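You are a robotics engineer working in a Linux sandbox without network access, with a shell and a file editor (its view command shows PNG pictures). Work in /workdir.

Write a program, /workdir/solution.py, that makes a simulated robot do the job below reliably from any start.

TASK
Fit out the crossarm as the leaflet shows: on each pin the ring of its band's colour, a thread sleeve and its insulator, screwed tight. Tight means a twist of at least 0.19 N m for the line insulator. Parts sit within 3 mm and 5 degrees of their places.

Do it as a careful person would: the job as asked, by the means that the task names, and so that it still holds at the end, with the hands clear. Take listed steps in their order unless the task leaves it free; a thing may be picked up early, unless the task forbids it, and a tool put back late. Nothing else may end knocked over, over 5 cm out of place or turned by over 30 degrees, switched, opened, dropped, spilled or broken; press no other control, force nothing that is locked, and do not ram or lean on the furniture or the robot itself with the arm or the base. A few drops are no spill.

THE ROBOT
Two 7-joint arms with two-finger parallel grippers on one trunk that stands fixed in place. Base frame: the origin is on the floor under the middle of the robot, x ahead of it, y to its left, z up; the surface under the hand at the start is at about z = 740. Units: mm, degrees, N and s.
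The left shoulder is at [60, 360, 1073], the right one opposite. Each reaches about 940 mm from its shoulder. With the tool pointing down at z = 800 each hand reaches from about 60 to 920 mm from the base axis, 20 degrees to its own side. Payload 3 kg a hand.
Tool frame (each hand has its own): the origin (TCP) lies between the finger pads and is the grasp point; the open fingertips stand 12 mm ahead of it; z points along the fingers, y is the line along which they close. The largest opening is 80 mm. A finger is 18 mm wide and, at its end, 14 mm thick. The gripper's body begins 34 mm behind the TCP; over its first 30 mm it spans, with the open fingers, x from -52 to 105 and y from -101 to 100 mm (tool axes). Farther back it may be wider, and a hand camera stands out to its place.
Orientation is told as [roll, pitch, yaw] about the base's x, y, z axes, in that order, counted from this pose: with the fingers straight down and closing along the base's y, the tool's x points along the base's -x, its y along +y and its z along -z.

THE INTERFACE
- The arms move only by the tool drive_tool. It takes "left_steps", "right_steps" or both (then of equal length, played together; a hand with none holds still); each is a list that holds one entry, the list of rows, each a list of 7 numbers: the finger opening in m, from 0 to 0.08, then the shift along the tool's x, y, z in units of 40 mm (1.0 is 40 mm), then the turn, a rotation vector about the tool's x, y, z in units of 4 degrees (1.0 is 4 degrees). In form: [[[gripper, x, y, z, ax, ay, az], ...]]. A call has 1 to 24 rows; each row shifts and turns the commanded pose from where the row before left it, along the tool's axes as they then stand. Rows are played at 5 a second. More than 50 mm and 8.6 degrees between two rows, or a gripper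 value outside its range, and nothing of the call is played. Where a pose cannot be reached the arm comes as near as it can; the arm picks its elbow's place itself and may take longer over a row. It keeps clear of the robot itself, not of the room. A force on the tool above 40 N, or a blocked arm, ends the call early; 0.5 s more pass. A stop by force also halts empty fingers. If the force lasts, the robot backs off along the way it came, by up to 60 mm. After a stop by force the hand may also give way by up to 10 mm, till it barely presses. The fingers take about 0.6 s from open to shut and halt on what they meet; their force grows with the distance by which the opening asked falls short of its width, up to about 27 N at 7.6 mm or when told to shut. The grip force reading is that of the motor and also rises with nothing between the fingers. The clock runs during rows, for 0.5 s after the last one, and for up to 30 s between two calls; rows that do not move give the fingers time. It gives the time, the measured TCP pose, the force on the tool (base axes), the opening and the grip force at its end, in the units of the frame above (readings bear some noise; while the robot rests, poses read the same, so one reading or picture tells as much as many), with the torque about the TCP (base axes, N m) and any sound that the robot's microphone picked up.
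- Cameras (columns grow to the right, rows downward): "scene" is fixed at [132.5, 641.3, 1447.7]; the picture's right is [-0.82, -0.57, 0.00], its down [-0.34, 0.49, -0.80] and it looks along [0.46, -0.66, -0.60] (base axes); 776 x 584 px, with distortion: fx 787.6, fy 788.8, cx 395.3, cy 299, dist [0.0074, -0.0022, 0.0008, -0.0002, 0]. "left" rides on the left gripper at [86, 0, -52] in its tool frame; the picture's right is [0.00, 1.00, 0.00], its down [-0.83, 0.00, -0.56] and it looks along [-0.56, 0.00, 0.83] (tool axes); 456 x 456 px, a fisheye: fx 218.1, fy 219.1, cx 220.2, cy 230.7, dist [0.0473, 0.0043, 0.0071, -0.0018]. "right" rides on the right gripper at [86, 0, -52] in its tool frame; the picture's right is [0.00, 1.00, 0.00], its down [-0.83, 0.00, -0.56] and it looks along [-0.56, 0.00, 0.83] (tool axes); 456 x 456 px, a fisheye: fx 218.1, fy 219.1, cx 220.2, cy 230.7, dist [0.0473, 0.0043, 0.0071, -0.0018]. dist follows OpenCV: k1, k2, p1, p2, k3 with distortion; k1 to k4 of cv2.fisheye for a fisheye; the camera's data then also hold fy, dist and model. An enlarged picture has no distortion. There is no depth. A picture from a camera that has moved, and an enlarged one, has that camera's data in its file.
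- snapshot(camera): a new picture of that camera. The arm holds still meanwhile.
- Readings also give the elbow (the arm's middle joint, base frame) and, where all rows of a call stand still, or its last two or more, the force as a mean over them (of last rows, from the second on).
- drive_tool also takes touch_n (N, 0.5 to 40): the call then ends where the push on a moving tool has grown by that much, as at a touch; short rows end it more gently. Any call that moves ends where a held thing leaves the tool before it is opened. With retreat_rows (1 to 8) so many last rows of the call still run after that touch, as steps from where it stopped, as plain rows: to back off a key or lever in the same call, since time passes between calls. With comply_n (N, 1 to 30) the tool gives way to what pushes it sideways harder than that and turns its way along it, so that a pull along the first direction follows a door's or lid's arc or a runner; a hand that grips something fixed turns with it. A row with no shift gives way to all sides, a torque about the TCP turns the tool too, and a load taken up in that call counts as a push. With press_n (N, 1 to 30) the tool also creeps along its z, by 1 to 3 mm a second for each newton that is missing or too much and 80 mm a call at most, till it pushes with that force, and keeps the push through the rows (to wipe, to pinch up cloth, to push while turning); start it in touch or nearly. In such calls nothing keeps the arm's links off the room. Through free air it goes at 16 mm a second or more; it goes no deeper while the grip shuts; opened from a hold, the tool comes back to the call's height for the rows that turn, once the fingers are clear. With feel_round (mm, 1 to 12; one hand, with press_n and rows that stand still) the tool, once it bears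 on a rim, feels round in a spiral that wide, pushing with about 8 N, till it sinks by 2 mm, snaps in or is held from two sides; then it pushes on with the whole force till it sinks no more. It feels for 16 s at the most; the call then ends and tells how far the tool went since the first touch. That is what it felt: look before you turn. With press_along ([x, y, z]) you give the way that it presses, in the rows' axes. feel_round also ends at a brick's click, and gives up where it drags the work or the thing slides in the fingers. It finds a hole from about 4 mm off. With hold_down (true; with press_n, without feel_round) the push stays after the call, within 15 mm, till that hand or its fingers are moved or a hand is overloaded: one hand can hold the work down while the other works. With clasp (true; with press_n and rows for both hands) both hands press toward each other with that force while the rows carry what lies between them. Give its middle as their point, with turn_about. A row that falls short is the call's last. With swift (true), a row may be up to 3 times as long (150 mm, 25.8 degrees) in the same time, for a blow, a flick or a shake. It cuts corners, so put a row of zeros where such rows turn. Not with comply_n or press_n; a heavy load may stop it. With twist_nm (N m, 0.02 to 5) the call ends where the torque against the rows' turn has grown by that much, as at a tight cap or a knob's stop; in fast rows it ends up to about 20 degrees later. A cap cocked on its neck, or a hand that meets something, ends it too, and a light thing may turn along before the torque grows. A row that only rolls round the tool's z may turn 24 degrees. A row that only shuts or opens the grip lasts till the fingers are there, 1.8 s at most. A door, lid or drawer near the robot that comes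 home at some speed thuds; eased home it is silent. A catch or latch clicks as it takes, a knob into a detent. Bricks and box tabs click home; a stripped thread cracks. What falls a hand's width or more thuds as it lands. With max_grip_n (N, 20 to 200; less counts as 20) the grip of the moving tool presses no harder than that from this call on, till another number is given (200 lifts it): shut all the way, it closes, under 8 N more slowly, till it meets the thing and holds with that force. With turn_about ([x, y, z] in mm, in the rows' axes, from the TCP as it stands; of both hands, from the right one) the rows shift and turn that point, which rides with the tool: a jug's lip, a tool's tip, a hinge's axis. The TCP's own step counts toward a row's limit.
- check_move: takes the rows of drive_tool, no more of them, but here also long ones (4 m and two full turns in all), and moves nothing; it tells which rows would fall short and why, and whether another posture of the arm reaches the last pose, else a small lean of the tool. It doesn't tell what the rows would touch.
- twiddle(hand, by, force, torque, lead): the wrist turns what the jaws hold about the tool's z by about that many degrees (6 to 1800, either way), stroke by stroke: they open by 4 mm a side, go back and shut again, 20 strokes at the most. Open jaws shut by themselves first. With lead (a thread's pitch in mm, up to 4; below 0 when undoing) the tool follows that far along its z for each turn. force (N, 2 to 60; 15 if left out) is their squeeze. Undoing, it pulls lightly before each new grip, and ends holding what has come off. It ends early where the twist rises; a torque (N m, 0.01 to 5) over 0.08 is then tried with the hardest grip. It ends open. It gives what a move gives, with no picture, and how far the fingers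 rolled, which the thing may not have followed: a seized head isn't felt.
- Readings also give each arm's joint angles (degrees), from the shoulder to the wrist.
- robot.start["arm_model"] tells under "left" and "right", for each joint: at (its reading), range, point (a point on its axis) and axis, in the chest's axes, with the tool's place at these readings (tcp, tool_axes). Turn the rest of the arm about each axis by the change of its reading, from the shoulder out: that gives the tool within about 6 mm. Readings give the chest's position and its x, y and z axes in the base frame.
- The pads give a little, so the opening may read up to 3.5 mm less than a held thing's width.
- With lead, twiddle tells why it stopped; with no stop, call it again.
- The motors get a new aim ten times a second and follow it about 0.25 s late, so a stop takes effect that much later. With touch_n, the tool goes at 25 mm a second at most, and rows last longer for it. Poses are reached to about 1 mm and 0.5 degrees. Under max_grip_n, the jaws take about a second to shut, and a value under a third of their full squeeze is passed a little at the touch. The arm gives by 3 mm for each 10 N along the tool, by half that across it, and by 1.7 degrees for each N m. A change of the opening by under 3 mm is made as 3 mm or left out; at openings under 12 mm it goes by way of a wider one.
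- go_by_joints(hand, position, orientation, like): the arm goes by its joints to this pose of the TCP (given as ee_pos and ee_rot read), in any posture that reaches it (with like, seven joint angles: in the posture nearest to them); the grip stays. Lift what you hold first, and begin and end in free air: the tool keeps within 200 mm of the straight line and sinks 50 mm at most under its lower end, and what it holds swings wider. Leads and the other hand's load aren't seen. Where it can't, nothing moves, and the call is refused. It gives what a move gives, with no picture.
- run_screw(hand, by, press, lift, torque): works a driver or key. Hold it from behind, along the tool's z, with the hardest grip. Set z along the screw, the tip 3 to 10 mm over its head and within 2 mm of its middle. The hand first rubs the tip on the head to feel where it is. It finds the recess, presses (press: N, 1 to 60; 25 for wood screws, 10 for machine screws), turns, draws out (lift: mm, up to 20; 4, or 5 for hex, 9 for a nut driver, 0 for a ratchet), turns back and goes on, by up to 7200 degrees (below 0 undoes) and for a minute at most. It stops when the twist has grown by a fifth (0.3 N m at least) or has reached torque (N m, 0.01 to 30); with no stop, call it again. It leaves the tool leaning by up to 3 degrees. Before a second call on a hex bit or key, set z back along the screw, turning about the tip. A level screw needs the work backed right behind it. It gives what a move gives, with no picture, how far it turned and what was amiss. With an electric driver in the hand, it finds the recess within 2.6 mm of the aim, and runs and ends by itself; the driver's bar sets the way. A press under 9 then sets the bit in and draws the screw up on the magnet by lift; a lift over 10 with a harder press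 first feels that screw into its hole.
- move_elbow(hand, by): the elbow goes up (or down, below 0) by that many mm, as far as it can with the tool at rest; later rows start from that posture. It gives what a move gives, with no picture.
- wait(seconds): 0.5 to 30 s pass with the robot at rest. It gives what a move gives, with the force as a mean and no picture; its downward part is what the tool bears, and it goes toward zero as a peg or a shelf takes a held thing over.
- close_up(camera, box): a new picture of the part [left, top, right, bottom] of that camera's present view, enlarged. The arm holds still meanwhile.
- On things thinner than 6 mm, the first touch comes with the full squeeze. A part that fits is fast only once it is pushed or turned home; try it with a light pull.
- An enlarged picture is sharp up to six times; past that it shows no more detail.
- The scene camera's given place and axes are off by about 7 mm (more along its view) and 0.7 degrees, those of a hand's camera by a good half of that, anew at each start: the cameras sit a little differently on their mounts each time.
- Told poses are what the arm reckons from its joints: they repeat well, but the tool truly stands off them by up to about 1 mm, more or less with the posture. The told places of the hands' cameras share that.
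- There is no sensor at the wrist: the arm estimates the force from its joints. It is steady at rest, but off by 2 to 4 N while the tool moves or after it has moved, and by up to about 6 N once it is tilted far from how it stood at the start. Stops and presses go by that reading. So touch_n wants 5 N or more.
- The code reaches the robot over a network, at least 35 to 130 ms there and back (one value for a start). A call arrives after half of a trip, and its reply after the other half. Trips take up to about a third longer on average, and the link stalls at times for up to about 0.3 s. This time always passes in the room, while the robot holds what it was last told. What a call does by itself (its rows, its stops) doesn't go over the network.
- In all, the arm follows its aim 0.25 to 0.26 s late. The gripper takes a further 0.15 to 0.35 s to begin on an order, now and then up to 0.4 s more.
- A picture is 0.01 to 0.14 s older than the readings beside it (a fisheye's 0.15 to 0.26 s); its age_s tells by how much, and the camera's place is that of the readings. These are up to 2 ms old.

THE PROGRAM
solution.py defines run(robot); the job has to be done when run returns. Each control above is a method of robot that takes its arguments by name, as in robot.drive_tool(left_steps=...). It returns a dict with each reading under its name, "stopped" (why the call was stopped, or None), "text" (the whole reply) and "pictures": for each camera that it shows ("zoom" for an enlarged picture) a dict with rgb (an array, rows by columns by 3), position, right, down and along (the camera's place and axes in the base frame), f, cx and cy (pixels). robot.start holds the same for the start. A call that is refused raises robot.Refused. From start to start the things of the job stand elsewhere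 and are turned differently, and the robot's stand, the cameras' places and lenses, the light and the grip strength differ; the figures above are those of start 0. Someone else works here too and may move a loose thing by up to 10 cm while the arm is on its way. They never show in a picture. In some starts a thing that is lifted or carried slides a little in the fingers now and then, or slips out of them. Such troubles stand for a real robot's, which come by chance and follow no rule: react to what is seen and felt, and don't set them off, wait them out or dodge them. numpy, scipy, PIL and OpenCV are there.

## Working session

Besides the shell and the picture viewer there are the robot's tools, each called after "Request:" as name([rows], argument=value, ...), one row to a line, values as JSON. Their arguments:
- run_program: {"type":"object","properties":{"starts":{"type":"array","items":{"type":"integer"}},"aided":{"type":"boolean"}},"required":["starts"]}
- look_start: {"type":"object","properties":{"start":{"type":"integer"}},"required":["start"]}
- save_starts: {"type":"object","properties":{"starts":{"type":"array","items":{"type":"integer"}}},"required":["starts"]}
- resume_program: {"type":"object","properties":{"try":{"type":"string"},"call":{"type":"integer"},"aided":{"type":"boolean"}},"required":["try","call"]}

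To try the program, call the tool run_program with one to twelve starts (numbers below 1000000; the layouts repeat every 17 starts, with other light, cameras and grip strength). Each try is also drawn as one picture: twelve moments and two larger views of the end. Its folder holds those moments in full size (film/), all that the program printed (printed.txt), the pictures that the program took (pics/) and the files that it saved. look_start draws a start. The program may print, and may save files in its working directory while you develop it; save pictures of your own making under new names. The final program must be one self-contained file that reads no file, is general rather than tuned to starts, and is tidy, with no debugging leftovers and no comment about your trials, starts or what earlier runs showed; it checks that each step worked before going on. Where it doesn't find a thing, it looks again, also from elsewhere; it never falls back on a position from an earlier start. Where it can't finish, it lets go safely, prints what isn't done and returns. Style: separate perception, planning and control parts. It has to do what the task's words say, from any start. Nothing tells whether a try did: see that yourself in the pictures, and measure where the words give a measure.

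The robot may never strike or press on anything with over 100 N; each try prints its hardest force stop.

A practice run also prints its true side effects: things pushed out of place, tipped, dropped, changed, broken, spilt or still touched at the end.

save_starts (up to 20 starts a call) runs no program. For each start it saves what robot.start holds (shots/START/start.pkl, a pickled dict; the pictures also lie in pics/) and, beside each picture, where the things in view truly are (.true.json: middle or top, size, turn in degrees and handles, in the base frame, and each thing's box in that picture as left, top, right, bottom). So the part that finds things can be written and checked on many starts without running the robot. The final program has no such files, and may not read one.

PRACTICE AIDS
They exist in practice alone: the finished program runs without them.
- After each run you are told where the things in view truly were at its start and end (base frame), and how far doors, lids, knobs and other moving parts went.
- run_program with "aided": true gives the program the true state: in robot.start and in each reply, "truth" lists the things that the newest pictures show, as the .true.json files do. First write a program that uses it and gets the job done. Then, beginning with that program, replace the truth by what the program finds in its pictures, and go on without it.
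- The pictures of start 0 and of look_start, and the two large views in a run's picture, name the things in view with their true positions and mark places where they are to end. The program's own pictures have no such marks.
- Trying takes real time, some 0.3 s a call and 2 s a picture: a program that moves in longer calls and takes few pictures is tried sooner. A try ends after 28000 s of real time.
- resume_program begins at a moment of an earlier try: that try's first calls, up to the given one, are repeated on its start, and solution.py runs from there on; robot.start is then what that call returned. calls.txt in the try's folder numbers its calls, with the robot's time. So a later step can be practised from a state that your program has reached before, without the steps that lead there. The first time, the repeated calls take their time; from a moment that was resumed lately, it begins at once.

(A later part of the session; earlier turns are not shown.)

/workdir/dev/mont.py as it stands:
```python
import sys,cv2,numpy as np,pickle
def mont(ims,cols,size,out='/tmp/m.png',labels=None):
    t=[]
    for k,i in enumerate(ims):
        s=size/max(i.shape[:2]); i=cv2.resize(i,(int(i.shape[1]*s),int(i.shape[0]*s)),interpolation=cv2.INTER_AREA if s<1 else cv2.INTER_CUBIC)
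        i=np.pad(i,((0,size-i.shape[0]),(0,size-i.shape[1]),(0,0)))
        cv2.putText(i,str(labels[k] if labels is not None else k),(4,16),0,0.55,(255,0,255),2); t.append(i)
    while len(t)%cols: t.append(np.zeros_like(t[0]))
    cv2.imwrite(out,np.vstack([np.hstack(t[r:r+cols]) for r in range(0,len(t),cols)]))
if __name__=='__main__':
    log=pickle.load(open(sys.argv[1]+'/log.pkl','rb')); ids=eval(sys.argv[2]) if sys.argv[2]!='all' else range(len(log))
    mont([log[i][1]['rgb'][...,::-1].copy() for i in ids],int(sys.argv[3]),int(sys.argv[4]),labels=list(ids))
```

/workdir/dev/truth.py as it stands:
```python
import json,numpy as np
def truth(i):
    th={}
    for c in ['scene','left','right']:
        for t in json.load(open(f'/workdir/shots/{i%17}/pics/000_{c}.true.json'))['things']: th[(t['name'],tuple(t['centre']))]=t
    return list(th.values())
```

```bash
cd /workdir/dev; cat src/b_view.py
```

```text
# ============================================================================
# Perception
# ============================================================================

def ramp(value, zero, one):
    return np.clip((value - zero) / (one - zero), 0, 1)


# How much a pixel looks like a material, from 0 to 1. a is log(red / green),
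# b is log(green / blue) and v is log(brightness), all relative to the table.
LOOKS_LIKE = {
    "yellow": lambda a, b, v: np.minimum(ramp(b, 0.15, 0.5), ramp(np.abs(a) - 0.15 * b, 0.2, 0.08)),
    "green": lambda a, b, v: np.minimum(ramp(a, -0.13, -0.35), ramp(b, -0.2, -0.05)),
    "blue": lambda a, b, v: ramp(b + 0.4 * a, -0.35, -0.6) * (a < 0.05) * (b < -0.3),
    "red": lambda a, b, v: np.minimum(ramp(a, 0.15, 0.45), np.maximum(
        ramp(b - 0.45 * a, -0.2, -0.3), ramp(v + 0.3 * a, -0.25, -0.1) * (b < 0.03))),
    "orange": lambda a, b, v: np.minimum.reduce([ramp(a - 0.15 * b, 0.08, 0.26), ramp(b, 0.05, 0.2), np.maximum(
        ramp(v + 1.2 * a, 0.15, 0.35), ramp(b, 0.45, 0.6))]),
    "brown": lambda a, b, v: np.minimum.reduce([ramp(a, 0.1, 0.26), ramp(v + 1.2 * a, 0.45, 0.25),
                                                ramp(b, 0.65, 0.5), ramp(b - 0.45 * a, -0.35, -0.25)]),
    "white": lambda a, b, v: np.minimum.reduce([ramp(b + 0.2 * np.maximum(v, -0.4), -0.03, -0.11),
                                                ramp(b, -0.45, -0.35), ramp(np.abs(a + 0.04), 0.2, 0.12),
                                                ramp(v, -1.0, -0.75)]),
    "table": lambda a, b, v: np.minimum.reduce([ramp(np.abs(b + 0.1 * np.maximum(v, -0.5)), 0.12, 0.06),
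                                                ramp(np.abs(a - 0.01), 0.12, 0.07), ramp(v, -0.9, -0.6)]),
}


def sample(image, pixels):
    """Bilinear look-up at an array of (column, row)."""
    flat = np.asarray(pixels, np.float32).reshape(-1, 2)
    if not len(flat):
        return np.zeros(np.shape(pixels)[:-1] + image.shape[2:], image.dtype)
    rows = np.resize(flat, (-(-len(flat) // 512), 512, 2))
    out = cv2.remap(image, rows, None, cv2.INTER_LINEAR, borderMode=cv2.BORDER_REPLICATE)
    return out.reshape(-1, *image.shape[2:])[:len(flat)].reshape(np.shape(pixels)[:-1] + image.shape[2:])


class View:
    """A picture with its camera. mount corrects where the camera sits (shift, turn)."""

    def __init__(self, picture, tool=None, opening=0.0, mount=np.zeros(6), table_colour=None):
        self.picture, self.tool, self.opening = picture, tool, opening
        self.rgb = picture["rgb"]
        self.size = np.array(self.rgb.shape[1::-1])
        self.fisheye = picture.get("model") == "fisheye"
        self.focal = np.array([picture["f"], picture.get("fy", picture["f"])])
        self.centre = np.array([picture["cx"], picture["cy"]])
        axes = np.array([picture["right"], picture["down"], picture["along"]], float).T
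        self.told = Pose(np.array(picture["position"], float), Rotation.from_matrix(axes).as_matrix())
        self.set_mount(mount)
        self._looks = {}
        self.table_colour = self._measure_table() if table_colour is None else table_colour

    def set_mount(self, mount):
        self.camera = self.told @ Pose(mount[:3], Rotation.from_rotvec(mount[3:], degrees=True).as_matrix())

    def _bend(self, angle):
        k = self.picture["dist"]
        return angle * (1 + k[0] * angle ** 2 + k[1] * angle ** 4 + k[2] * angle ** 6 + k[3] * angle ** 8)

    def project(self, points):
        seen = self.camera.local(points)
        if self.fisheye:
            off = np.maximum(np.hypot(seen[..., 0], seen[..., 1]), 1e-9)
            scale = self._bend(np.minimum(np.arctan2(off, seen[..., 2]), 1.7)) / off
        else:
            scale = 1 / np.maximum(seen[..., 2], 1.0)
        return seen[..., :2] * scale[..., None] * self.focal + self.centre

    def on_level(self, pixels, z):
        """Where the rays of these pixels meet the level z."""
        flat = (np.asarray(pixels, float) - self.centre) / self.focal
        if self.fisheye:
            off = np.maximum(np.linalg.norm(flat, axis=-1, keepdims=True), 1e-9)
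            angles = np.linspace(0, 1.5, 300)
            flat = flat * np.tan(np.interp(off, self._bend(angles), angles)) / off
        rays = np.concatenate([flat, np.ones_like(flat[..., :1])], -1) @ self.camera.axes.T
        return self.camera.origin + rays * (z - self.camera.origin[2]) / np.minimum(rays[..., 2:], -1e-3)

    def pixels_per_mm(self, point):
        return self.focal[0] / np.linalg.norm(point - self.camera.origin)

    @cached_property
    def smooth(self):
        return cv2.GaussianBlur(self.rgb.astype(np.float32), (0, 0), 0.6 if "model" in self.picture else 1.0)

    @cached_property
    def _log_colour(self):
        logs = np.log(self.smooth + 6)
        return np.stack([logs[..., 0] - logs[..., 1], logs[..., 1] - logs[..., 2], logs.max(-1)], -1)

    def _measure_table(self):
        """The table's colour, as the commonest beige where the table should be."""
        grid = np.mgrid[250:900:12, -550:550:12].reshape(2, -1).T
        pixels = self.project(np.c_[grid, np.full(len(grid), TABLE_Z)])
        colours = sample(self._log_colour, pixels[self.shows(pixels)])
        beige = colours[(np.abs(colours[:, 0] - 0.11) < 0.17) & (np.abs(colours[:, 1] - 0.28) < 0.2)]
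        if len(beige) < 50:
            return np.array([0.11, 0.27, 5.0])
        bright = beige[beige[:, 2] > np.percentile(beige[:, 2], 25)]
        return np.median(bright[bright[:, 1] > np.percentile(bright[:, 1], 25)], 0)

    def looks_like(self, material):
        if material not in self._looks:
            relative = np.moveaxis(self._log_colour - self.table_colour, -1, 0)
            self._looks[material] = LOOKS_LIKE[material](*relative).astype(np.float32)
        return self._looks[material]

    def hull(self, piece):
        """The outline of a convex piece; long edges bend in a fisheye, so they are divided."""
        if self.fisheye and len(piece) <= 12:
            t = np.linspace(0, 1, 13)[:, None, None, None]
            piece = (piece[:, None] * t + piece[None] * (1 - t)).reshape(-1, 3)
        if not self.fisheye:
            piece = self._in_front(piece)
        if len(piece) < 3:
            return np.zeros((0, 2), np.float32)
        return cv2.convexHull(np.clip(self.project(piece), -2e4, 2e4).astype(np.float32))[:, 0]

    def _in_front(self, piece, near=15.0):
        """The part of a convex piece that lies before the camera."""
        depth = self.camera.local(piece)[:, 2] - near
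        before, behind = depth > 0, depth <= 0
        if not behind.any() or len(piece) > 12:
            return piece[before]
        share = depth[before, None] / (depth[before, None] - depth[None, behind])
        cuts = piece[before, None] + share[..., None] * (piece[None, behind] - piece[before, None])
        return np.vstack([piece[before], cuts.reshape(-1, 3)])

    def silhouette(self, pieces, grow=0):
        mask = np.zeros(self.rgb.shape[:2], np.uint8)
        for piece in pieces:
            for slab in self._slabs(piece):
                hull = self.hull(slab)
                if len(hull):
                    cv2.fillConvexPoly(mask, np.round(hull * 8).astype(np.int32), 1, shift=3)
        if grow:
            mask = cv2.dilate(mask, cv2.getStructuringElement(cv2.MORPH_ELLIPSE, (2 * grow + 1,) * 2))
        return mask > 0

    def _slabs(self, piece):
        """A long prism looks concave in a fisheye: cut it into short ones."""
        if not self.fisheye or len(piece) not in (6, 8):
            return [piece]
        one, other = np.split(piece, 2)
        cuts = [one + t * (other - one) for t in np.linspace(0, 1, 2 + int(np.linalg.norm(other[0] - one[0]) / 60))]
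        return [np.vstack(pair) for pair in zip(cuts, cuts[1:])]

    @cached_property
    def blind(self):
        """Pixels outside the lens's circle or covered by the camera's own hand."""
        mask = np.zeros(self.rgb.shape[:2], bool)
        if self.fisheye:
            rows, columns = np.indices(mask.shape)
            mask |= np.hypot(columns - self.centre[0], rows - self.centre[1]) > 1.19 * self.focal[0]
        if self.tool is not None:
            boxes = finger_boxes(self.opening) + [((-19, y, -60), (19, y + 34, -PALM)) for y in range(-102, 102, 34)]
            mask |= self.silhouette([self.tool.apply(box_corners(*box)) for box in boxes], grow=4)
        return mask

    def shows(self, pixels, hidden=None):
        hidden = self.blind if hidden is None else hidden | self.blind
        index = np.round(np.clip(pixels, 0, self.size - 1)).astype(int)
        return np.all((pixels >= 1) & (pixels <= self.size - 2), -1) & ~hidden[index[..., 1], index[..., 0]]

    def share(self, material, points, hidden=None):
        """How much the visible ones of these points look like the material, and how many are visible."""
        pixels = self.project(points)
        visible = self.shows(pixels, hidden)
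        total = (sample(self.looks_like(material), pixels) * visible).sum(-1)
        return total / np.maximum(visible.sum(-1), 1), visible.mean(-1)


def level_grid(xs, ys, z):
    x, y = np.meshgrid(xs, ys, indexing="ij")
    return np.stack([x, y, np.full(x.shape, z)], -1)


def level_map(views, material, grid):
    """How much each point of a grid looks like the material, as a mean over the views."""
    total, count = np.zeros(grid.shape[:-1]), np.zeros(grid.shape[:-1])
    for view in views:
        pixels = view.project(grid)
        weight = view.shows(pixels) * (np.linalg.norm(grid - view.camera.origin, axis=-1) / 400) ** -3
        total += weight * sample(view.looks_like(material), pixels)
        count += weight
    return (total / np.maximum(count, 0.15)).astype(np.float32)


def peaks(score, grid, count, least, apart):
    """The highest spots of a score over a grid, as (point, score), at least so many cells apart."""
    score, found = score.copy(), []
    while len(found) < count and score.max() > least:
        i, j = np.unravel_index(score.argmax(), score.shape)
        near = np.s_[max(i - apart // 2, 0):i + apart // 2 + 1, max(j - apart // 2, 0):j + apart // 2 + 1]
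        weight = np.maximum(score[near] - 0.7 * score[i, j], 0)[..., None]
        found.append(((grid[near] * weight).sum((0, 1)) / weight.sum(), score[i, j]))
        cv2.circle(score, (int(j), int(i)), apart, 0, -1)
    return found


def find_pins(views):
    """The four pins, in their order along the crossarm, from its coloured bands; or None."""
    grid = level_grid(np.arange(250, 1000, 4.0), np.arange(-750, 750, 4.0), BAR_TOP)
    options = []
    for colour in BAND_COLOURS:
        seen = level_map(views, colour, grid)
        score = cv2.blur(seen, (17, 11)) - cv2.blur(seen, (35, 35))
        options.append([(colour, *peak) for peak in peaks(score, grid, 6, 0.2, 12)])
    best, best_cost = None, np.inf
    for bands in itertools.product(*options):
        points = np.array([point for _, point, _ in bands])
        middle = points.mean(0)
        along = np.linalg.svd(points - middle)[2][0]
        along *= -1 if along[1] > 0 else 1
        order = np.argsort(points @ along)
        ideal = middle + (np.arange(4)[:, None] - 1.5) * PIN_SPACING * along
        misfit = np.linalg.norm(points[order] - ideal, axis=1).max()
        cost = misfit - 20 * sum(score for _, _, score in bands)
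        if misfit < 20 and cost < best_cost:
            best_cost = cost
            best = [Pin(bands[k][0], Pose(at_height(point, TABLE_Z), turn(UP, bearing(along))))
                    for k, point in zip(order, ideal)]
    return best


def find_leaflet(views, bar):
    """The leaflet's frame (middle of its front foot, x toward its back); or None."""
    away = bar.axes[:, 1] * np.sign(bar.axes[0, 1])
    across = np.linspace(-1, 1, 15) * (LEAFLET_HALF_WIDTH - 6)
    paper = np.array([(LEAFLET_LEAN * z / LEAFLET_HEIGHT, y, z) for z in (6, 14, 45) for y in across])
    around = np.array([(x, y, 0) for x in (-7, -16) for y in across]
                      + [(x, side * (LEAFLET_HALF_WIDTH + gap), 0)
                         for x in (-4, 4) for side in (-1, 1) for gap in (6, 14, 22)])
    facing = [view for view in views if np.linalg.norm((view.camera.origin - bar.origin)[:2]) < 300]
    centre, best = np.array([230.0, 0, 0]), 0.0
    for spans, steps in (((140, 220, 16), (8, 20, 4)), ((8, 20, 4), (2, 4, 1))):
        tries = centre + np.array(list(itertools.product(
            *[np.arange(-span, span + 1, step) for span, step in zip(spans, steps)])))
        origins = bar.origin + tries[:, :1] * away + tries[:, 1:2] * bar.axes[:, 0]
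        axes = Rotation.from_euler("z", bearing(away) + tries[:, 2:], degrees=True).as_matrix()
        score, count = np.zeros(len(tries)), np.zeros(len(tries))
        for view in facing:
            white, seen = view.share("white", origins[:, None] + paper @ axes.transpose(0, 2, 1))
            beside, _ = view.share("white", origins[:, None] + around @ axes.transpose(0, 2, 1))
            score += seen * (white - beside)
            count += seen
        score /= np.maximum(count, 1.0)
        k = score.argmax()
        centre, best, pose = tries[k], score[k], Pose(origins[k], axes[k])
    return pose if best > 0.35 else None
```

```bash
cd /workdir/dev; cat src/c_edges.py src/c_parts.py
```

```text
def outline(view, pose, shape, count=90):
    """Points on the silhouette of a shape, in its own frame, and their outward normals in the picture."""
    pieces = [pose.apply(piece) for piece in shape]
    points, normals = [], []
    for piece, placed in zip(shape, pieces):
        pixels = view.project(placed)
        loop = cv2.convexHull(pixels.astype(np.float32), returnPoints=False)[:, 0]
        loop = np.append(loop, loop[0])
        sides = np.diff(pixels[loop], axis=0)
        lengths = np.maximum(np.linalg.norm(sides, axis=1), 1e-9)
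        at = (np.arange(count) + 0.5) * lengths.sum() / count
        k = np.minimum(np.searchsorted(np.cumsum(lengths), at), len(lengths) - 1)
        short = ((np.cumsum(lengths)[k] - at) / lengths[k])[:, None]
        points.append(piece[loop[k]] * short + piece[loop[k + 1]] * (1 - short))
        normals.append(sides[k, ::-1] * [1, -1] / lengths[k, None])
    points, normals = np.vstack(points), np.vstack(normals)
    if len(shape) == 1:
        return points, normals
    outer = view.shows(view.project(pose.apply(points)) + 2 * normals, view.silhouette(pieces))
    return points[outer], normals[outer]


@dataclass(eq=False)
class Edges:
    """Points on a thing's outline, in its own frame, and where one view shows them."""
    view: View
    points: np.ndarray
    normals: np.ndarray
    found: np.ndarray
    scale: float
    sought: int

    def misses(self, pose):
        """By how many mm the thing's outline would miss these edges in that pose."""
        return ((self.view.project(pose.apply(self.points)) - self.found) * self.normals).sum(1) / self.scale


def best_shift(view, pixels, normals, material, reach, depth, hidden=None):
    """The shift within reach at which the material lies inside an outline and ends at it."""
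    steps = np.linspace(-reach, reach, 2 * int(reach / depth * 1.5) + 3)
    shifts = np.stack(np.meshgrid(steps, steps), -1).reshape(-1, 1, 2)
    inner, outer = pixels + shifts - depth * normals, pixels + shifts + depth * normals
    contrast = sample(view.looks_like(material), inner) - sample(view.looks_like(material), outer)
    visible = view.shows(inner, hidden) & view.shows(outer, hidden)
    return shifts[(contrast * visible).sum(1).argmax(), 0]


def trace(view, pose, points, normals, reach, material=None, hidden=None, search=0.0):
    """Seek the edges within reach mm of an outline, after shifting it by up to search mm as a whole."""
    pixels, scale = view.project(pose.apply(points)), view.pixels_per_mm(pose.apply(points).mean(0))
    if search:
        pixels = pixels + best_shift(view, pixels, normals, material, search * scale, max(2 * scale, 1.5), hidden)
    gap, reach = max(0.5 * scale, 2.0), max(reach * scale, 2.0)
    visible = view.shows(pixels + gap * normals, hidden) & view.shows(pixels - gap * normals, hidden)
    pixels, points, normals = pixels[visible], points[visible], normals[visible]
    offsets = np.arange(-reach, reach + 0.25, 0.5)
    lines, across = pixels[:, None] + offsets[:, None] * normals[:, None], normals[:, None]
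    strength = np.linalg.norm(sample(view.smooth, lines + across) - sample(view.smooth, lines - across), axis=-1)
    if material:
        looks = view.looks_like(material)
        strength *= ramp(sample(looks, lines - gap * across) - sample(looks, lines + gap * across), 0.05, 0.4)
    peak, top = strength.argmax(1), strength.max(1, keepdims=True, initial=1e-6)
    weight = np.maximum(strength - 0.6 * top, 0) * (np.abs(np.arange(len(offsets)) - peak[:, None]) <= 4)
    offset = (weight @ offsets) / np.maximum(weight.sum(1), 1e-9)
    good = (top[:, 0] > 5) & (peak > 0) & (peak < len(offsets) - 1)
    return Edges(view, points[good], normals[good], (pixels + offset[:, None] * normals)[good], scale, len(points))


def fit(misses, spread, start, slack):
    """Robust least squares. spread is how far each unknown is expected to lie from zero."""
    def residuals(unknowns):
        miss = misses(unknowns)
        return np.r_[miss / np.sqrt(slack ** 2 + np.abs(miss) * slack + 0.25 * miss ** 2), unknowns / spread]
    return least_squares(residuals, start, x_scale=spread, max_nfev=30).x


def band_outline(view, pin_pose):
    """The ends of a pin's band, and the side of it that is turned away from the camera."""
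    top, far = BAR_TOP - TABLE_Z, -np.sign(pin_pose.local(view.camera.origin)[1])
    ends = [((end * BAND_HALF_LENGTH, y, top), (end, 0, 0)) for end in (-1, 1) for y in np.linspace(-15, 15, 16)]
    side = [((x, far * (BAR_HALF_WIDTH - 0.6), top - 0.6), (0, far, 0)) for x in np.linspace(-31, 31, 32)]
    points, outward = np.array(ends + side).transpose(1, 0, 2)
    pixels = view.project(pin_pose.apply(points))
    along = view.project(pin_pose.apply(points + np.cross(outward, UP))) - pixels
    normals = along[:, ::-1] * [1, -1] / np.linalg.norm(along, axis=1, keepdims=True)
    outer = view.project(pin_pose.apply(points + outward)) - pixels
    return points, normals * np.sign((normals * outer).sum(1, keepdims=True))


def trace_pin(view, pin, pose, reach, search):
    """The edges of a bare pin's band and, once its place is nearly known, of its nut and shank."""
    steel = [pose.apply(piece) for piece in [NUT_SHAPE, *PIN_SHAPE]]
    scale = view.pixels_per_mm(at_height(pose.origin, BAR_TOP))
    hidden = None if search else view.silhouette(steel, grow=int(reach * scale))
    edges = [trace(view, pose, *band_outline(view, pose), reach, pin.colour, hidden, search)]
    if not search:
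        edges.append(trace(view, pose, *outline(view, pose, [NUT_SHAPE, *PIN_SHAPE], 60), reach))
    return edges


def calibrate(looks, mount):
    """Fit a hand camera's mount and the pins' places to close views, given as (view, pin).

    Returns the mount, each pin's pose as this hand reckons it, and the share of the edges that agree.
    """
    pins = list(dict.fromkeys(pin for _, pin in looks))

    def placed(unknowns):
        for view, _ in looks:
            view.set_mount(unknowns[:6])
        return {pin: pin.pose @ Pose(at_height(shift, 0), turn(UP, unknowns[6]))
                for pin, shift in zip(pins, unknowns[7:].reshape(-1, 2))}

    def misses(unknowns):
        poses = placed(unknowns)
        return np.concatenate([edges.misses(poses[pin]) for pin, edges in traced])

    spread = np.r_[[1.5] * 3, [0.15] * 3, 1.0, [10.0] * 2 * len(pins)]
    unknowns = np.r_[mount, np.zeros(1 + 2 * len(pins))]
    for reach, search, slack in ((3, 22, 1.0), (3, 5, 0.6), (2, 0, 0.4), (1.2, 0, 0.3)):
        poses = placed(unknowns)
        traced = [(pin, edges) for view, pin in looks for edges in trace_pin(view, pin, poses[pin], reach, search)]
        unknowns = fit(misses, spread, unknowns, slack)
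    agree = (np.abs(misses(unknowns)) < 0.6).sum() / max(sum(edges.sought for _, edges in traced), 1)
    DBG("calibrate", unknowns, agree)
    return unknowns[:6], placed(unknowns), agree


def contrast(view, part, hidden):
    """How well a part's colour ends at its outline, and which share of that outline is visible."""
    points, normals = outline(view, part.pose, SHAPE[part.kind], 40)
    pixels, depth = view.project(part.pose.apply(points)), max(2.5 * view.pixels_per_mm(part.middle), 1.5)
    inner, outer = pixels - depth * normals, pixels + depth * normals
    visible = view.shows(inner, hidden) & view.shows(outer, hidden)
    if not visible.any():
        return 0.0, 0.0
    looks = view.looks_like(part.colour)
    return (sample(looks, inner) - sample(looks, outer))[visible].mean(), visible.sum() / max(len(visible), 40)


def spot_part(view, colour, place, hidden):
    """The standing part near a place that fits a wide view best."""
    kind = KIND_OF[colour]
    part = Part(colour, resting(kind, place))
    points, normals = outline(view, part.pose, SHAPE[kind], 40)
    scale = view.pixels_per_mm(part.middle)
    shift = best_shift(view, view.project(part.pose.apply(points)), normals, colour,
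                       (0.5 * RADIUS[kind] + 3) * scale, max(2.5 * scale, 1.5), hidden)
    part.pose = resting(kind, view.on_level(view.project(part.middle) + shift, part.middle[2]))
    sharp, visible = contrast(view, part, hidden)
    part.quality = sharp * min(visible / 0.8, 1) * np.interp(scale, (0.3, 0.6, 1.2), (0.5, 0.9, 1))
    return part


def note_parts(bench, view):
    """Bring the bench's list of loose parts up to date with a wide view."""
    hidden, cell = view.silhouette(bench.fixed_pieces(), grow=3), 3.0
    for kind in STEPS[::-1]:
        grid = level_grid(np.arange(200, 1000, cell), np.arange(-720, 720, cell), TABLE_Z + HEIGHT[kind] / 2)
        pixels, size = view.project(grid), 2 * int(0.8 * RADIUS[kind] / cell) + 1
        usable = view.shows(pixels, hidden) & (np.linalg.norm(grid - view.camera.origin, axis=-1) < 620)
        covered = []
        for colour in (colour for colour in KIND_OF if KIND_OF[colour] == kind):
            seen = sample(view.looks_like(colour), pixels) * usable
            score = cv2.blur(seen, (size, size)) - cv2.blur(seen, (4 * size + 1, 4 * size + 1))
            found = [spot_part(view, colour, place, hidden) for place, _ in peaks(score, grid, 6, 0.25, size)]
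            known = [part for part in bench.parts if part.colour == colour]
            for part in known:
                sharp, visible = contrast(view, part, hidden)
                if visible > 0.7 and view.pixels_per_mm(part.middle) > 0.5:
                    part.quality = min(part.quality, sharp + 0.1)
            kept = []
            for part in sorted(found + known, key=lambda part: -part.quality):
                if part.quality > 0.2 and all(np.linalg.norm(part.middle - other.middle) > 1.7 * RADIUS[kind]
                                              for other in kept):
                    kept.append(part)
            kept = kept[:bench.still_loose(colour)]
            bench.parts = [part for part in bench.parts if part not in known] + kept
            covered += [piece for part in kept for piece in part.pieces()]
        if kind == "insulator":
            hidden = hidden | view.silhouette(covered, grow=1)


def fit_part(looks, colour, placed, spread, search):
    """Fit a part to close views, given as (view, hidden). placed(unknowns) is its pose."""
    shape, unknowns = SHAPE[KIND_OF[colour]], np.zeros(len(spread))

    def misses(unknowns):
        pose = placed(unknowns)
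        return np.concatenate([edges.misses(pose) for edges in traced])

    for reach, shift, slack in ((3, search, 1.0), (3, 0, 0.6), (1.5, 0, 0.4)):
        pose = placed(unknowns)
        traced = [trace(view, pose, *outline(view, pose, shape), reach, colour, hidden, shift) for view, hidden in looks]
        unknowns = fit(misses, np.array(spread, float), unknowns, slack)
    tolerance = 0.5 + RADIUS[KIND_OF[colour]] / 60
    agree = (np.abs(misses(unknowns)) < tolerance).sum() / max(sum(edges.sought for edges in traced), 35 * len(looks))
    return Part(colour, placed(unknowns), agree)


def shows_bore(view, part):
    """Whether the top of a sleeve, as it is taken to lie, is seen to be its open end."""
    circles = [lathe([(radius, HEIGHT["sleeve"])], 16) for radius in (3.0, 8.6)]
    middle, rim = (np.median(sample(view.smooth, view.project(part.pose.apply(circle)))[:, 0]) for circle in circles)
    return middle < 0.75 * rim


def fit_resting(looks, part, tilts):
    """The pose on the table, among those with these tilts, that fits close views of a part best."""
    fits = []
    for tilt in tilts:
        for direction in range(0, 360, 30) if tilt % 180 else [0]:
            fits.append(fit_part(looks, part.colour, lambda change: resting(
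                part.kind, part.middle + at_height(change, 0), tilt, direction + change[2]),
                (15, 15, 20), search=0.5 * RADIUS[part.kind] + 6))
    return max(fits, key=lambda fitted: fitted.quality)


def fit_held(view, colour, expected):
    """A held part, which may have slid down between the pads, or swung about the line between them."""
    def swung(change, swing):
        axes = Rotation.from_rotvec([0, change[3] + swing, 0], degrees=True).as_matrix()
        return view.tool @ Pose(change[:3], axes) @ expected

    looks, across = [(view, None)], view.tool.axes[:, 1]
    slides = np.array([UP, across, np.cross(UP, across)])
    best = fit_part(looks, colour, lambda change: (view.tool @ expected).shifted(change @ slides), (5, 0.3, 0.1), 14)
    DBG("held H1", best.quality, best.middle - (view.tool @ expected).apply([0, 0, HEIGHT[best.kind] / 2]), TRUE(best.middle))
    if best.quality < 0.4:
        for swing in (0, -12, 12, -25, 25):
            fitted = fit_part(looks, colour, lambda change: swung(change, swing), (2, 0.3, 2, 2), 14)
            if fitted.quality > best.quality + 0.15:
                best = fitted
    return best


def ring_height(view, colour, place):
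    """How high the foot of a ring on a pin is, from the near rim of its hole; or None."""
    toward = bearing(view.camera.origin - place)
    rim = np.array([heading(toward + angle) for angle in np.linspace(-50, 50, 15)]) * RING_HOLE + 15 * UP
    heights = np.arange(BAR_TOP - 14, PIN_TOP - 16, 0.5)
    points = rim + np.array([at_height(place, z) for z in heights])[:, None]
    on_pin, on_ring = (view.share(colour, points + dz * UP)[0] for dz in (4, -4))
    step = on_ring - on_pin
    DBG("ring step", step.max())
    if step.max() < 0.5:
        return None
    best = step > 0.8 * step.max()
    return heights[best].mean()


def fit_on_pin(view, colour, place):
    """A part on the pin at this place, at whatever height it has come to rest."""
    def placed(change, rise):
        return Pose(at_height(place, SEAT_Z[KIND_OF[colour]] + rise) + change[:3],
                    Rotation.from_rotvec([*change[3:], 0], degrees=True).as_matrix())

    fits = []
    for rise in range(0, int(PIN_TOP - SEAT_Z[KIND_OF[colour]]) + 1, 10):
        fits.append(fit_part([(view, None)], colour, lambda change: placed(change, rise),
                             (0.25, 0.25, 10, 0.3, 0.3), search=5))
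        if fits[-1].quality > 0.7:
            break
    return max(fits, key=lambda fitted: fitted.quality)


def height_on_pin(view, colour, place):
    """How high the foot of a part on a pin is; None if the view shows no such part there."""
    if KIND_OF[colour] == "ring":
        return ring_height(view, colour, place)
    part = fit_on_pin(view, colour, place)
    DBG("on pin q", part.quality, part.pose.origin - place, part.pose.axis)
    return part.pose.origin[2] if part.quality > 0.3 else None
```

```bash
cd /workdir/dev; cat src/d_plan.py; cat wrap.py; cat rp.py
```

```text
# ============================================================================
# Planning
# ============================================================================

SIDE = {"left": 1, "right": -1}
SHOULDER = {hand: np.array([60.0, 360.0 * side, 1073.0]) for hand, side in SIDE.items()}
WRIST_BEHIND, WRIST_ASIDE, WRIST_RADIUS, WRIST_REACH = 207.0, 88.0, 62.0, (290.0, 700.0)
ROLL_MIDDLE, ROLL_HALF_RANGE = 45.0, 145.0

OPENING = {"ring": 52.0, "sleeve": 37.0, "insulator": 74.0}
GRIP_HEIGHTS = {"ring": (8,), "sleeve": (22, 28), "insulator": (67,)}
PITCHES = {"standing": (0, 10, -10, 20, -20, 30, -30, 40, 50), "lying": (0, 15, -15, -25, 30, 45, 55)}
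RELEASE_Z = {"ring": PIN_STEP - 15, "sleeve": SEAT_Z["sleeve"], "insulator": SEAT_Z["insulator"] + THREAD_LENGTH}
ABOVE_PIN = PIN_TOP + 14
ABOVE_PARTS = TABLE_Z + HEIGHT["insulator"] + 12


def tool_pose(point, yaw, lean=np.zeros(3)):
    """The tool pointing down, turned by yaw, then leaned by a level rotation vector."""
    return Pose(np.array(point, float),
                Rotation.from_rotvec(lean, degrees=True).as_matrix() @ turn(UP, yaw) @ TOOL_DOWN)


def pitched(pose, degrees):
    """The tool swung about the line on which it closes; above 0 its camera rises."""
    return Pose(pose.origin, pose.axes @ turn([0, 1, 0], degrees))


def middle_yaw(hand, point):
    """The yaw at which the wrist's last joint is in the middle of its range."""
    return bearing(point - SHOULDER[hand]) - SIDE[hand] * ROLL_MIDDLE


def lean_and_yaw(hand, pose):
    lean = shortest_turn(-UP, pose.axis)
    middle = middle_yaw(hand, pose.origin)
    yaw = middle + wrap(bearing(-lean.T @ pose.axes[:, 0]) - middle)
    return Rotation.from_matrix(lean).as_rotvec(degrees=True), yaw


def swing(hand, start, goal, roll=None):
    """Lean and yaw at both ends of a move, so that the wrist rolls the way round that its joint allows."""
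    (lean0, yaw0), (lean1, yaw1) = lean_and_yaw(hand, start), lean_and_yaw(hand, goal)
    if roll is not None:
        by_joint = bearing(start.origin - SHOULDER[hand]) + SIDE[hand] * roll
        yaw0 = by_joint + wrap(yaw0 - by_joint)
    if abs(wrap(yaw1 - yaw0)) < 5:
        yaw1 = yaw0 + wrap(yaw1 - yaw0)
    return np.r_[lean0, yaw0], np.r_[lean1, yaw1]


def between(start, goal, angles, shares):
    """Poses at these shares of the way from start to goal; angles is their swing."""
    turns = [angles[0] + share * (angles[1] - angles[0]) for share in shares]
    return [tool_pose(start.origin + share * (goal.origin - start.origin), turned[3], turned[:3])
            for share, turned in zip(shares, turns)]


def wrist_of(hand, pose):
    flange = pose.origin - WRIST_BEHIND * pose.axis
    inward = SHOULDER[hand] - flange
    return flange + WRIST_ASIDE * unit(inward - (inward @ pose.axis) * pose.axis)


def strain(hand, pose):
    """A cost that grows as a pose nears the arm's limits, and is infinite beyond them."""
    stretch = np.linalg.norm(wrist_of(hand, pose) - SHOULDER[hand])
    if not WRIST_REACH[0] < stretch < WRIST_REACH[1]:
        return np.inf
    roll = abs(lean_and_yaw(hand, pose)[1] - middle_yaw(hand, pose.origin)) / ROLL_HALF_RANGE
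    return np.inf if roll > 1 else roll ** 4 + roll / 4 + 2 * ramp(stretch, WRIST_REACH[1] - 35, WRIST_REACH[1])


def box_surface(low, high, spacing=8):
    counts = np.ceil((np.array(high) - low) / spacing).astype(int) + 1
    points = np.stack(np.meshgrid(*map(np.linspace, low, high, counts)), -1).reshape(-1, 3)
    return points[np.any(np.isclose(points, low) | np.isclose(points, high), axis=1)]


@lru_cache(maxsize=None)
def hand_points(opening):
    return np.vstack([box_surface(*box) for box in BODY_BOXES + finger_boxes(opening)])


WRIST_POINTS = lathe([(WRIST_RADIUS * np.cos(a), -WRIST_RADIUS * np.sin(a)) for a in np.linspace(0, 1.5, 9)], 30)


def arm_points(hand, pose, opening):
    """Points on the hand, the wrist and the end of the forearm."""
    wrist = wrist_of(hand, pose)
    joints = [wrist + along * unit(SHOULDER[hand] - wrist) for along in (0, 70, 140)]
    return np.vstack([pose.apply(hand_points(round(opening)))] + [WRIST_POINTS + joint for joint in joints])


class Terrain:
    """The top of all that is on the table, as a map of heights."""
    CORNER, CELL, CELLS = np.array([100.0, -800.0]), 1.25, np.array([800, 1280])
    MARGIN_COSTS = ((20, 0.0), (12.5, 0.7), (7.5, 2.0), (5, 4.0), (2.5, 10.0))

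    def __init__(self, pieces):
        self.heights = np.full(self.CELLS, TABLE_Z, np.float32)
        for piece in sorted(pieces, key=lambda piece: piece[:, 2].max()):
            cv2.fillConvexPoly(self.heights, cv2.convexHull(self._cells(piece)[:, ::-1].copy()), float(piece[:, 2].max()))
        self._grown = {}

    def _cells(self, points):
        return np.clip(np.round((points[:, :2] - self.CORNER) / self.CELL), 0, self.CELLS - 1).astype(np.int32)

    def headroom(self, points, margin):
        """How far the points stay above everything that lies within the margin beside them."""
        if margin not in self._grown:
            size = 2 * int(margin / self.CELL) + 1
            self._grown[margin] = cv2.dilate(self.heights, np.ones((size, size), np.uint8))
        return (points[:, 2] - self._grown[margin][tuple(self._cells(points).T)]).min()

    def tightness(self, points):
        """A cost that grows as the points come near to things, and is infinite where they touch."""
        return next((cost for margin, cost in self.MARGIN_COSTS if self.headroom(points, margin) > 3), np.inf)

    def open_spots(self, bar):
        """Places between the robot and the crossarm that both arms reach, the roomiest first."""
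        room = cv2.distanceTransform((self.heights <= TABLE_Z).astype(np.uint8), cv2.DIST_L2, 5) * self.CELL
        spots = level_grid(np.arange(370, bar.origin[0] - 60, 10.0), np.arange(-150, 151, 10.0), TABLE_Z)
        score = np.minimum(room[tuple(self._cells(spots.reshape(-1, 3)).T)], 150).reshape(spots.shape[:2])
        score = score - 0.1 * np.abs(spots[..., 1])
        found = []
        while len(found) < 6 and score.max() > 35:
            found.append(spots[np.unravel_index(score.argmax(), score.shape)])
            score[np.linalg.norm(spots - found[-1], axis=-1) < 45] = 0
        return found


def travel_height(hand, start, goal, opening, load, terrain):
    """How high the tool must go between two poses, with its load (points in its frame)."""
    height = goal.origin[2]
    for pose in between(start, goal, swing(hand, start, goal), np.linspace(0, 1, 25)):
        points = np.vstack([arm_points(hand, pose, opening), pose.apply(load)])
        spare = min(terrain.headroom(points, 12.5) - 12, points[:, 2].min() - ABOVE_PARTS)
        height = max(height, pose.origin[2] - spare)
    return height


@dataclass(eq=False)
class Grasp:
    """A way to take a part, and where that hand can then put it: on its pin, or at a stop on the table."""
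    hand: str
    pose: Pose
    hold: Pose
    cost: float
    stop: Pose = None


def touches_body(kind, hold):
    points = hold.apply(np.vstack(SHAPE[kind]))
    return any(np.all((points > np.subtract(low, 3)) & (points < np.add(high, 3)), axis=1).any()
               for low, high in BODY_BOXES)


def grasps(part, terrain, hands=HANDS):
    """All ways to take a part from the table, the easiest first."""
    standing = abs(part.pose.axis[2]) > 0.9
    yaws = np.arange(0, 360, 15) if standing else bearing(part.pose.axis) + np.array([0, 180])
    found = []
    for pitch, height, yaw in itertools.product(
            PITCHES["standing" if standing else "lying"], GRIP_HEIGHTS[part.kind], yaws):
        pose = pitched(tool_pose(part.pose.apply([0, 0, height]), yaw), pitch)
        fingertips = pose.apply([(x, 0, FINGER_TIP) for x in (-9, 9)])[:, 2].min()
        aside = at_height(pose.axis, 0) * (-12 if standing else 0)
        pose = pose.shifted(aside + UP * max(TABLE_Z + 3.5 - fingertips, 0))
        hold = pose.inverse() @ part.pose
        for hand in hands:
            cost = abs(pitch) / 6 + height / 30 + max(strain(hand, pose), strain(hand, pose.shifted(130 * UP)))
            if cost < np.inf and not touches_body(part.kind, hold):
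                cost += terrain.tightness(arm_points(hand, pose, OPENING[part.kind]))
                if cost < np.inf:
                    found.append(Grasp(hand, pose, hold, cost))
    return sorted(found, key=lambda grasp: grasp.cost)


def tool_for(hold, target):
    """The tool's pose at which the part that it holds has the target pose."""
    return target @ hold.inverse()


def best_way_down(hand, kind, hold, targets, rise, terrain):
    """Of these poses for a held part, the one that is easiest to lower it to, and its cost."""
    best, best_cost = None, np.inf
    for target in targets:
        pose = tool_for(hold, target)
        cost = max(strain(hand, pose), strain(hand, pose.shifted(rise * UP))) + 20 * max(pose.axis[2], 0)
        if cost < best_cost:
            cost += terrain.tightness(arm_points(hand, pose, OPENING[kind]))
        if cost < best_cost:
            best, best_cost = target, cost
    return best, best_cost


def all_round(pose):
    """The pose turned about the upright through its origin, in steps."""
    return [Pose(pose.origin, turn(UP, yaw) @ pose.axes) for yaw in range(0, 360, 15)]


def way_onto_pin(hand, kind, hold, pin, terrain):
    if hand not in pin.seen_by:
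        return None, np.inf
    target = Pose(at_height(pin.place(hand), RELEASE_Z[kind]))
    return best_way_down(hand, kind, hold, all_round(target), ABOVE_PIN + 10 - RELEASE_Z[kind], terrain)


def way_onto_table(grasp, kind, spot, tilt, terrain):
    """The pose in which a grasped part is best set down at a spot with that tilt, and the cost."""
    closing = grasp.hold.axes[1]
    level = resting(kind, spot, tilt) @ Pose(np.zeros(3), turn(UP, 90 - bearing(closing)))
    flipped = level @ Pose(np.zeros(3), turn(UP, 180))
    targets = all_round(level) + (all_round(flipped) if tilt else [])
    return best_way_down(grasp.hand, kind, grasp.hold, targets, 130, terrain)


def distinct(options):
    """The best grasp for each hand and way of holding."""
    best = {}
    for grasp in options:
        best.setdefault((grasp.hand, *np.round(grasp.hold.axis, 1)), grasp)
    return list(best.values())


def plan_direct(part, pin, around_part, around_pin):
    """The easiest grasp from which the part goes straight onto the pin; or None."""
    options = [replace(grasp, cost=grasp.cost + way_onto_pin(grasp.hand, part.kind, grasp.hold, pin, around_pin)[1])
               for grasp in distinct(grasps(part, around_part, list(pin.seen_by)))]
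    return min((grasp for grasp in options if grasp.cost < np.inf), key=lambda grasp: grasp.cost, default=None)


def plan_stop(bench, part, around_part, onward):
    """A grasp that takes the part to an open spot. onward(part) is the cost of going on from there."""
    options = distinct(grasps(part, around_part))
    for spot in around_part.open_spots(bench.bar):
        best = None
        for tilt in RESTING_TILTS[part.kind][:2]:
            for grasp in options:
                stop, cost = way_onto_table(grasp, part.kind, spot, tilt, around_part)
                cost += grasp.cost + tilt / 10
                if cost < (best.cost if best else np.inf):
                    cost += onward(Part(part.colour, stop))
                    if cost < (best.cost if best else np.inf):
                        best = replace(grasp, cost=cost, stop=stop)
        if best:
            return best
    return None


def plan_move(bench, part, pin):
    """The next grasp on a part's way to its pin; or None."""
    around_part, around_pin = Terrain(bench.pieces(part)), Terrain(bench.pieces(part, pin))

    def onward(moved):
        grasp = plan_direct(moved, pin, around_part, around_pin)
        return grasp.cost if grasp else np.inf

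    return plan_direct(part, pin, around_part, around_pin) or plan_stop(bench, part, around_part, onward)


def assign(bench, pin, kind):
    """The loose part for a pin: like parts go to their pins in the order in which they stand."""
    colour, along = pin.colour_for(kind), bench.bar.axes[:, 0]
    waiting = [other for other in bench.pins if other.colour_for(kind) == colour and kind not in other.fitted]
    parts = sorted((part for part in bench.parts if part.colour == colour), key=lambda part: part.middle @ along)
    if len(parts) == len(waiting):
        return parts[waiting.index(pin)]
    return max(parts, key=lambda part: part.quality, default=None)


def look_poses(hand, part, near, terrain):
    """Poses from which a hand sees a part well, those most like the pose near first."""
    top = at_height(part.middle, TABLE_Z + 130 + HEIGHT[part.kind] / 2)
    found = []
    for yaw, pitch in itertools.product(range(0, 360, 30), (0, 15, -15, 30)):
        pose = pitched(tool_pose(top, yaw), pitch)
        pose = pose.shifted(UP * max(12 - terrain.headroom(arm_points(hand, pose, 80), 12.5), 0))
        camera = pose.apply(CAMERA_IN_TOOL)
        rim = part.pose.apply(lathe([(RADIUS[part.kind], 4)], 12))
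        rays = rim[:, None] + np.linspace(0.05, 0.8, 40)[:, None] * (camera - rim)[:, None]
        blocked = np.mean([terrain.headroom(ray, 0) < 0 for ray in rays])
        unlike = np.degrees(Rotation.from_matrix(pose.axes @ near.axes.T).magnitude())
        found.append((strain(hand, pose) + 8 * blocked + unlike / 90 + abs(pitch) / 20
                      + (pose.origin[2] - top[2]) / 60, pose))
    return [pose for cost, pose in sorted(found, key=lambda option: option[0]) if cost < np.inf]




# ---- development wrapper
import pickle as _pk, sys as _sys, time as _time, traceback as _tb
class _Logged:
    def __init__(s, robot):
        s._r = robot; s.start = robot.start; s.Refused = robot.Refused; s.log = [("start", {}, s._slim(robot.start))]
    def _slim(s, r):
        r = dict(r); r["pictures"] = {c: {k: v for k, v in p.items() if k != "rgb"} for c, p in r.get("pictures", {}).items()}; return r
    def __getattr__(s, name):
        def f(**k):
            try: r = getattr(s._r, name)(**k)
            except s.Refused as e:
                s.log.append((name, k, {"refused": str(e)})); raise
            s.log.append((name, k, s._slim(r))); return r
        return f
_run = run
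_L = None
def DBG(*a):
    _f.write("[%d] " % (len(_L.log) - 1) + " ".join(str(np.round(x, 2)) if isinstance(x, (np.ndarray, float, np.floating)) else str(x) for x in a) + "\n"); _f.flush()
def run(robot):
    global _L, _f
    _L = _Logged(robot); _f = open("debug.txt", "w")
    try: _run(_L)
    finally: _pk.dump(_L.log, open("calls.pkl", "wb"))
def TRUE(point, kind=""):
    th = [t for t in _L.log[-1][2].get("truth", []) if kind in t["name"]]
    if not th: return "T:-"
    t = min(th, key=lambda t: np.linalg.norm(np.array(t["centre"]) - point))
    return "T:%s/%s" % (np.round(np.array(t["centre"]) - point, 1).tolist(), t["tilt"])
import glob,pickle,time,sys,os
from mont import mont
from truth import truth
def DBG(*a): pass
def TRUE(*a): pass
for f in sorted(glob.glob('/workdir/dev/src/*.py')): exec(compile(open(f).read(),f,'exec'))
np.set_printoptions(precision=2,suppress=True,linewidth=170)
def rot(rpy): return Rotation.from_euler('xyz',rpy,degrees=True).as_matrix()@TOOL_DOWN
def calls(d):
    log=pickle.load(open(d+'/calls.pkl','rb'))
    files={}
    for f in sorted(glob.glob(d+'/pics/*.png'),key=lambda f:int(os.path.basename(f).split('_')[0])): files.setdefault(f[:-4].split('_')[-1],[]).append(f)
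    for i,(n,k,r) in enumerate(log):
        for c,p in r.get('pictures',{}).items():
            p['file']=files[c].pop(0); p['rgb']=cv2.imread(p['file'])[...,::-1].copy()
    return log
def views_of(d,mounts=None):
    out={};tc={}
    for i,(n,k,r) in enumerate(calls(d)):
        if 'left_ee_pos' in r: last=r
        if n in('snapshot','close_up') and k['camera']!='scene':
            h=k['camera'];p=list(r['pictures'].values())[0]
            v=View(p,Pose(np.array(last[h+'_ee_pos']),rot(last[h+'_ee_rot'])),last[h+'_grip_width'],mounts[h] if mounts else np.zeros(6),tc.get(h) if n=='close_up' else None)
            tc[h]=v.table_colour; v.hand=h; v.call=i; out[i]=v
    return out
COL={'yellow':(0,255,255),'green':(0,255,0),'blue':(255,0,0),'red':(0,0,255),'orange':(0,140,255),'brown':(20,50,120),'white':(255,255,255),'table':(60,90,90)}
def classes(v):
    o=np.zeros_like(v.rgb)
    for k in list(COL)[::-1]: o[v.looks_like(k)>.5]=COL[k]
    return o
def bgr(v): return v.rgb[...,::-1].copy()
def draw(im,v,pieces,col=(255,0,255)):
    cv2.drawContours(im,cv2.findContours(v.silhouette(pieces).astype(np.uint8),cv2.RETR_LIST,1)[0],-1,col,1); return im
```

```bash
cd /workdir/runs; ls | tail -20; grep -n -i "insul\|twiddle\|brown\|white" 017_start2/debug.txt | cut -c1-330 | tail -60
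```

```text
011_start0
011_start12
011_start14
011_start3
011_start5
011_start9
012_start0
012_start13
012_start7
013_start3
014_start3
014_start5
015_start5
016_start3
017_start0
017_start1
017_start2
017_start3
017_start4
017_start5
5:[56] parts [('brown', [579.0, -383.0], 0.69), ('brown', [717.0, -201.0], 0.66), ('brown', [764.0, 383.0], 0.45), ('white', [728.0, 224.0], 0.68), ('orange', [523.0, 67.0], 0.82), ('orange', [679.0, 123.0], 0.77), ('orange', [707.0, 67.0], 0.76), ('orange', [765.0, 119.0], 0.71), ('yellow', [661.0, -57.0], 0.58), ('green', [531
63:[203] examine brown [1.08 3.39 0.  ] [764.25 382.92 782.5 ] 0.86 T:[-0.3, -0.9, -0.5]/0
64:[208] pick left brown 2.24 49.9 [-0.25 -0.22 -0.3 ] 0 T:[0.7, -0.9, 0.5]/0
66:[210] hold brown 0.49 [-0.1  -0.    1.59] [0. 0. 0.] 49.9
67:[214] lowered insulator True [-0.02  0.38 -1.39] [ 0.5 -0.7 -1.8]
69:[218] on pin insulator 10.05 T:[-0.0, -0.1, 12.5]/0
70:[225] twiddle ['time_s: 464.0', 'fingers rolled: 1032.0', 'strokes: 8', 'stopped: the twist at the wrist rose to the torque asked for'] [619.6 320.  890.7]
72:[229] on pin insulator -2.05 T:[-0.0, -0.1, 0.5]/0
73:[234] examine brown [-0.63 -0.52  0.  ] [ 717.25 -200.21  782.5 ] 0.84 T:[-0.2, 0.2, -0.5]/0
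74:[239] pick right brown 2.24 49.9 [-0.45 -0.09 -0.6 ] 0 T:[-0.2, 0.2, 0.5]/0
76:[241] hold brown 0.73 [1.49 0.01 5.23] [0.17 0.   0.01] 49.9
78:[243] hold brown 0.71 [-0.07 -0.05  0.3 ] [-0. -0.  0.] 49.9
79:[249] lowered insulator True [-0.29 -0.32  1.37] [ 1.1  0.2 -3.1]
81:[253] on pin insulator -1.22 T:[-0.9, 1.4, -0.5]/0
82:[260] twiddle ['time_s: 582.6', 'fingers rolled: 1050.0', 'strokes: 7'] [620.4 119.2 901.4]
83:[261] twiddle ['time_s: 648.8', 'fingers rolled: 900.0', 'strokes: 6'] [621.2 119.6 901.7]
84:[262] twiddle ['time_s: 715.0', 'fingers rolled: 900.0', 'strokes: 6'] [619.5 118.4 901.8]
86:[266] on pin insulator -2.0 T:[0.1, -0.6, -0.5]/0
87:[269] examine brown [1.14 0.1  0.  ] [ 578.07 -383.14  782.5 ] 0.89 T:[-0.1, 0.1, -0.5]/0
88:[272] pick right brown 2.24 49.9 [-0.07  0.14 -0.4 ] 0 T:[-0.1, 0.1, 0.5]/0
90:[274] hold brown 0.4 [-0.08  0.05  2.29] [ 0.  0. -0.] 49.9
91:[277] lowered insulator False [-0.39  0.23 -1.89] [-0.5  0.3  1.2]
93:[281] on pin insulator 10.37 T:[-0.3, 0.4, 12.5]/0
94:[284] twiddle ['time_s: 815.9', 'fingers rolled: 1080.0', 'strokes: 7'] [620.  -80.  890.6]
95:[285] twiddle ['time_s: 839.1', 'fingers rolled: 1.0', 'strokes: 2', 'stopped: the twist at the wrist rose to the torque asked for'] [620.2 -79.8 891.1]
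97:[289] on pin insulator -2.71 T:[-0.3, 0.4, 0.5]/0
98:[293] examine white [-1.96  2.84  0.  ] [727.61 224.55 782.5 ] 0.87 T:[0.4, -0.5, -0.5]/0
99:[297] pick left white 4.55 49.0 [-0.51  0.05 -0.8 ] 0 T:[-0.6, -0.5, 0.5]/0
101:[299] hold white 1.0 [-0.14 -0.57  0.75] [-0.  0.  0.] 49.0
102:[308] examine white [0.   0.54 0.  ] [ 3.700e+02 -5.400e-01  7.825e+02] 1.0 T:[0.0, 0.5, -0.5]/0
103:[312] pick right white 2.24 49.0 [-0.3  -0.56  0.9 ] 0 T:[0.0, -0.5, 0.5]/0
105:[314] hold white 0.49 [-0.14  0.3  -1.62] [-0.  0.  0.] 49.0
106:[318] lowered insulator True [ 0.07 -0.48  4.42] [ 0.3 -0.7 -2.6]
107:[319] felt insulator [0.28 0.21 4.12] [ 0.4  0.1 -1.9]
109:[323] on pin insulator -0.86 T:[0.7, 0.2, -0.5]/0
110:[326] twiddle ['time_s: 992.1', 'fingers rolled: 1080.0', 'strokes: 7'] [ 619.2 -280.1  902.7]
111:[327] twiddle ['time_s: 1059.5', 'fingers rolled: 900.0', 'strokes: 6'] [ 619.  -280.3  902.9]
112:[328] twiddle ['time_s: 1126.6', 'fingers rolled: 900.0', 'strokes: 6'] [ 618.4 -279.6  903.3]
114:[333] on pin insulator -0.09 T:[-1.3, 0.2, -0.5]/0
```

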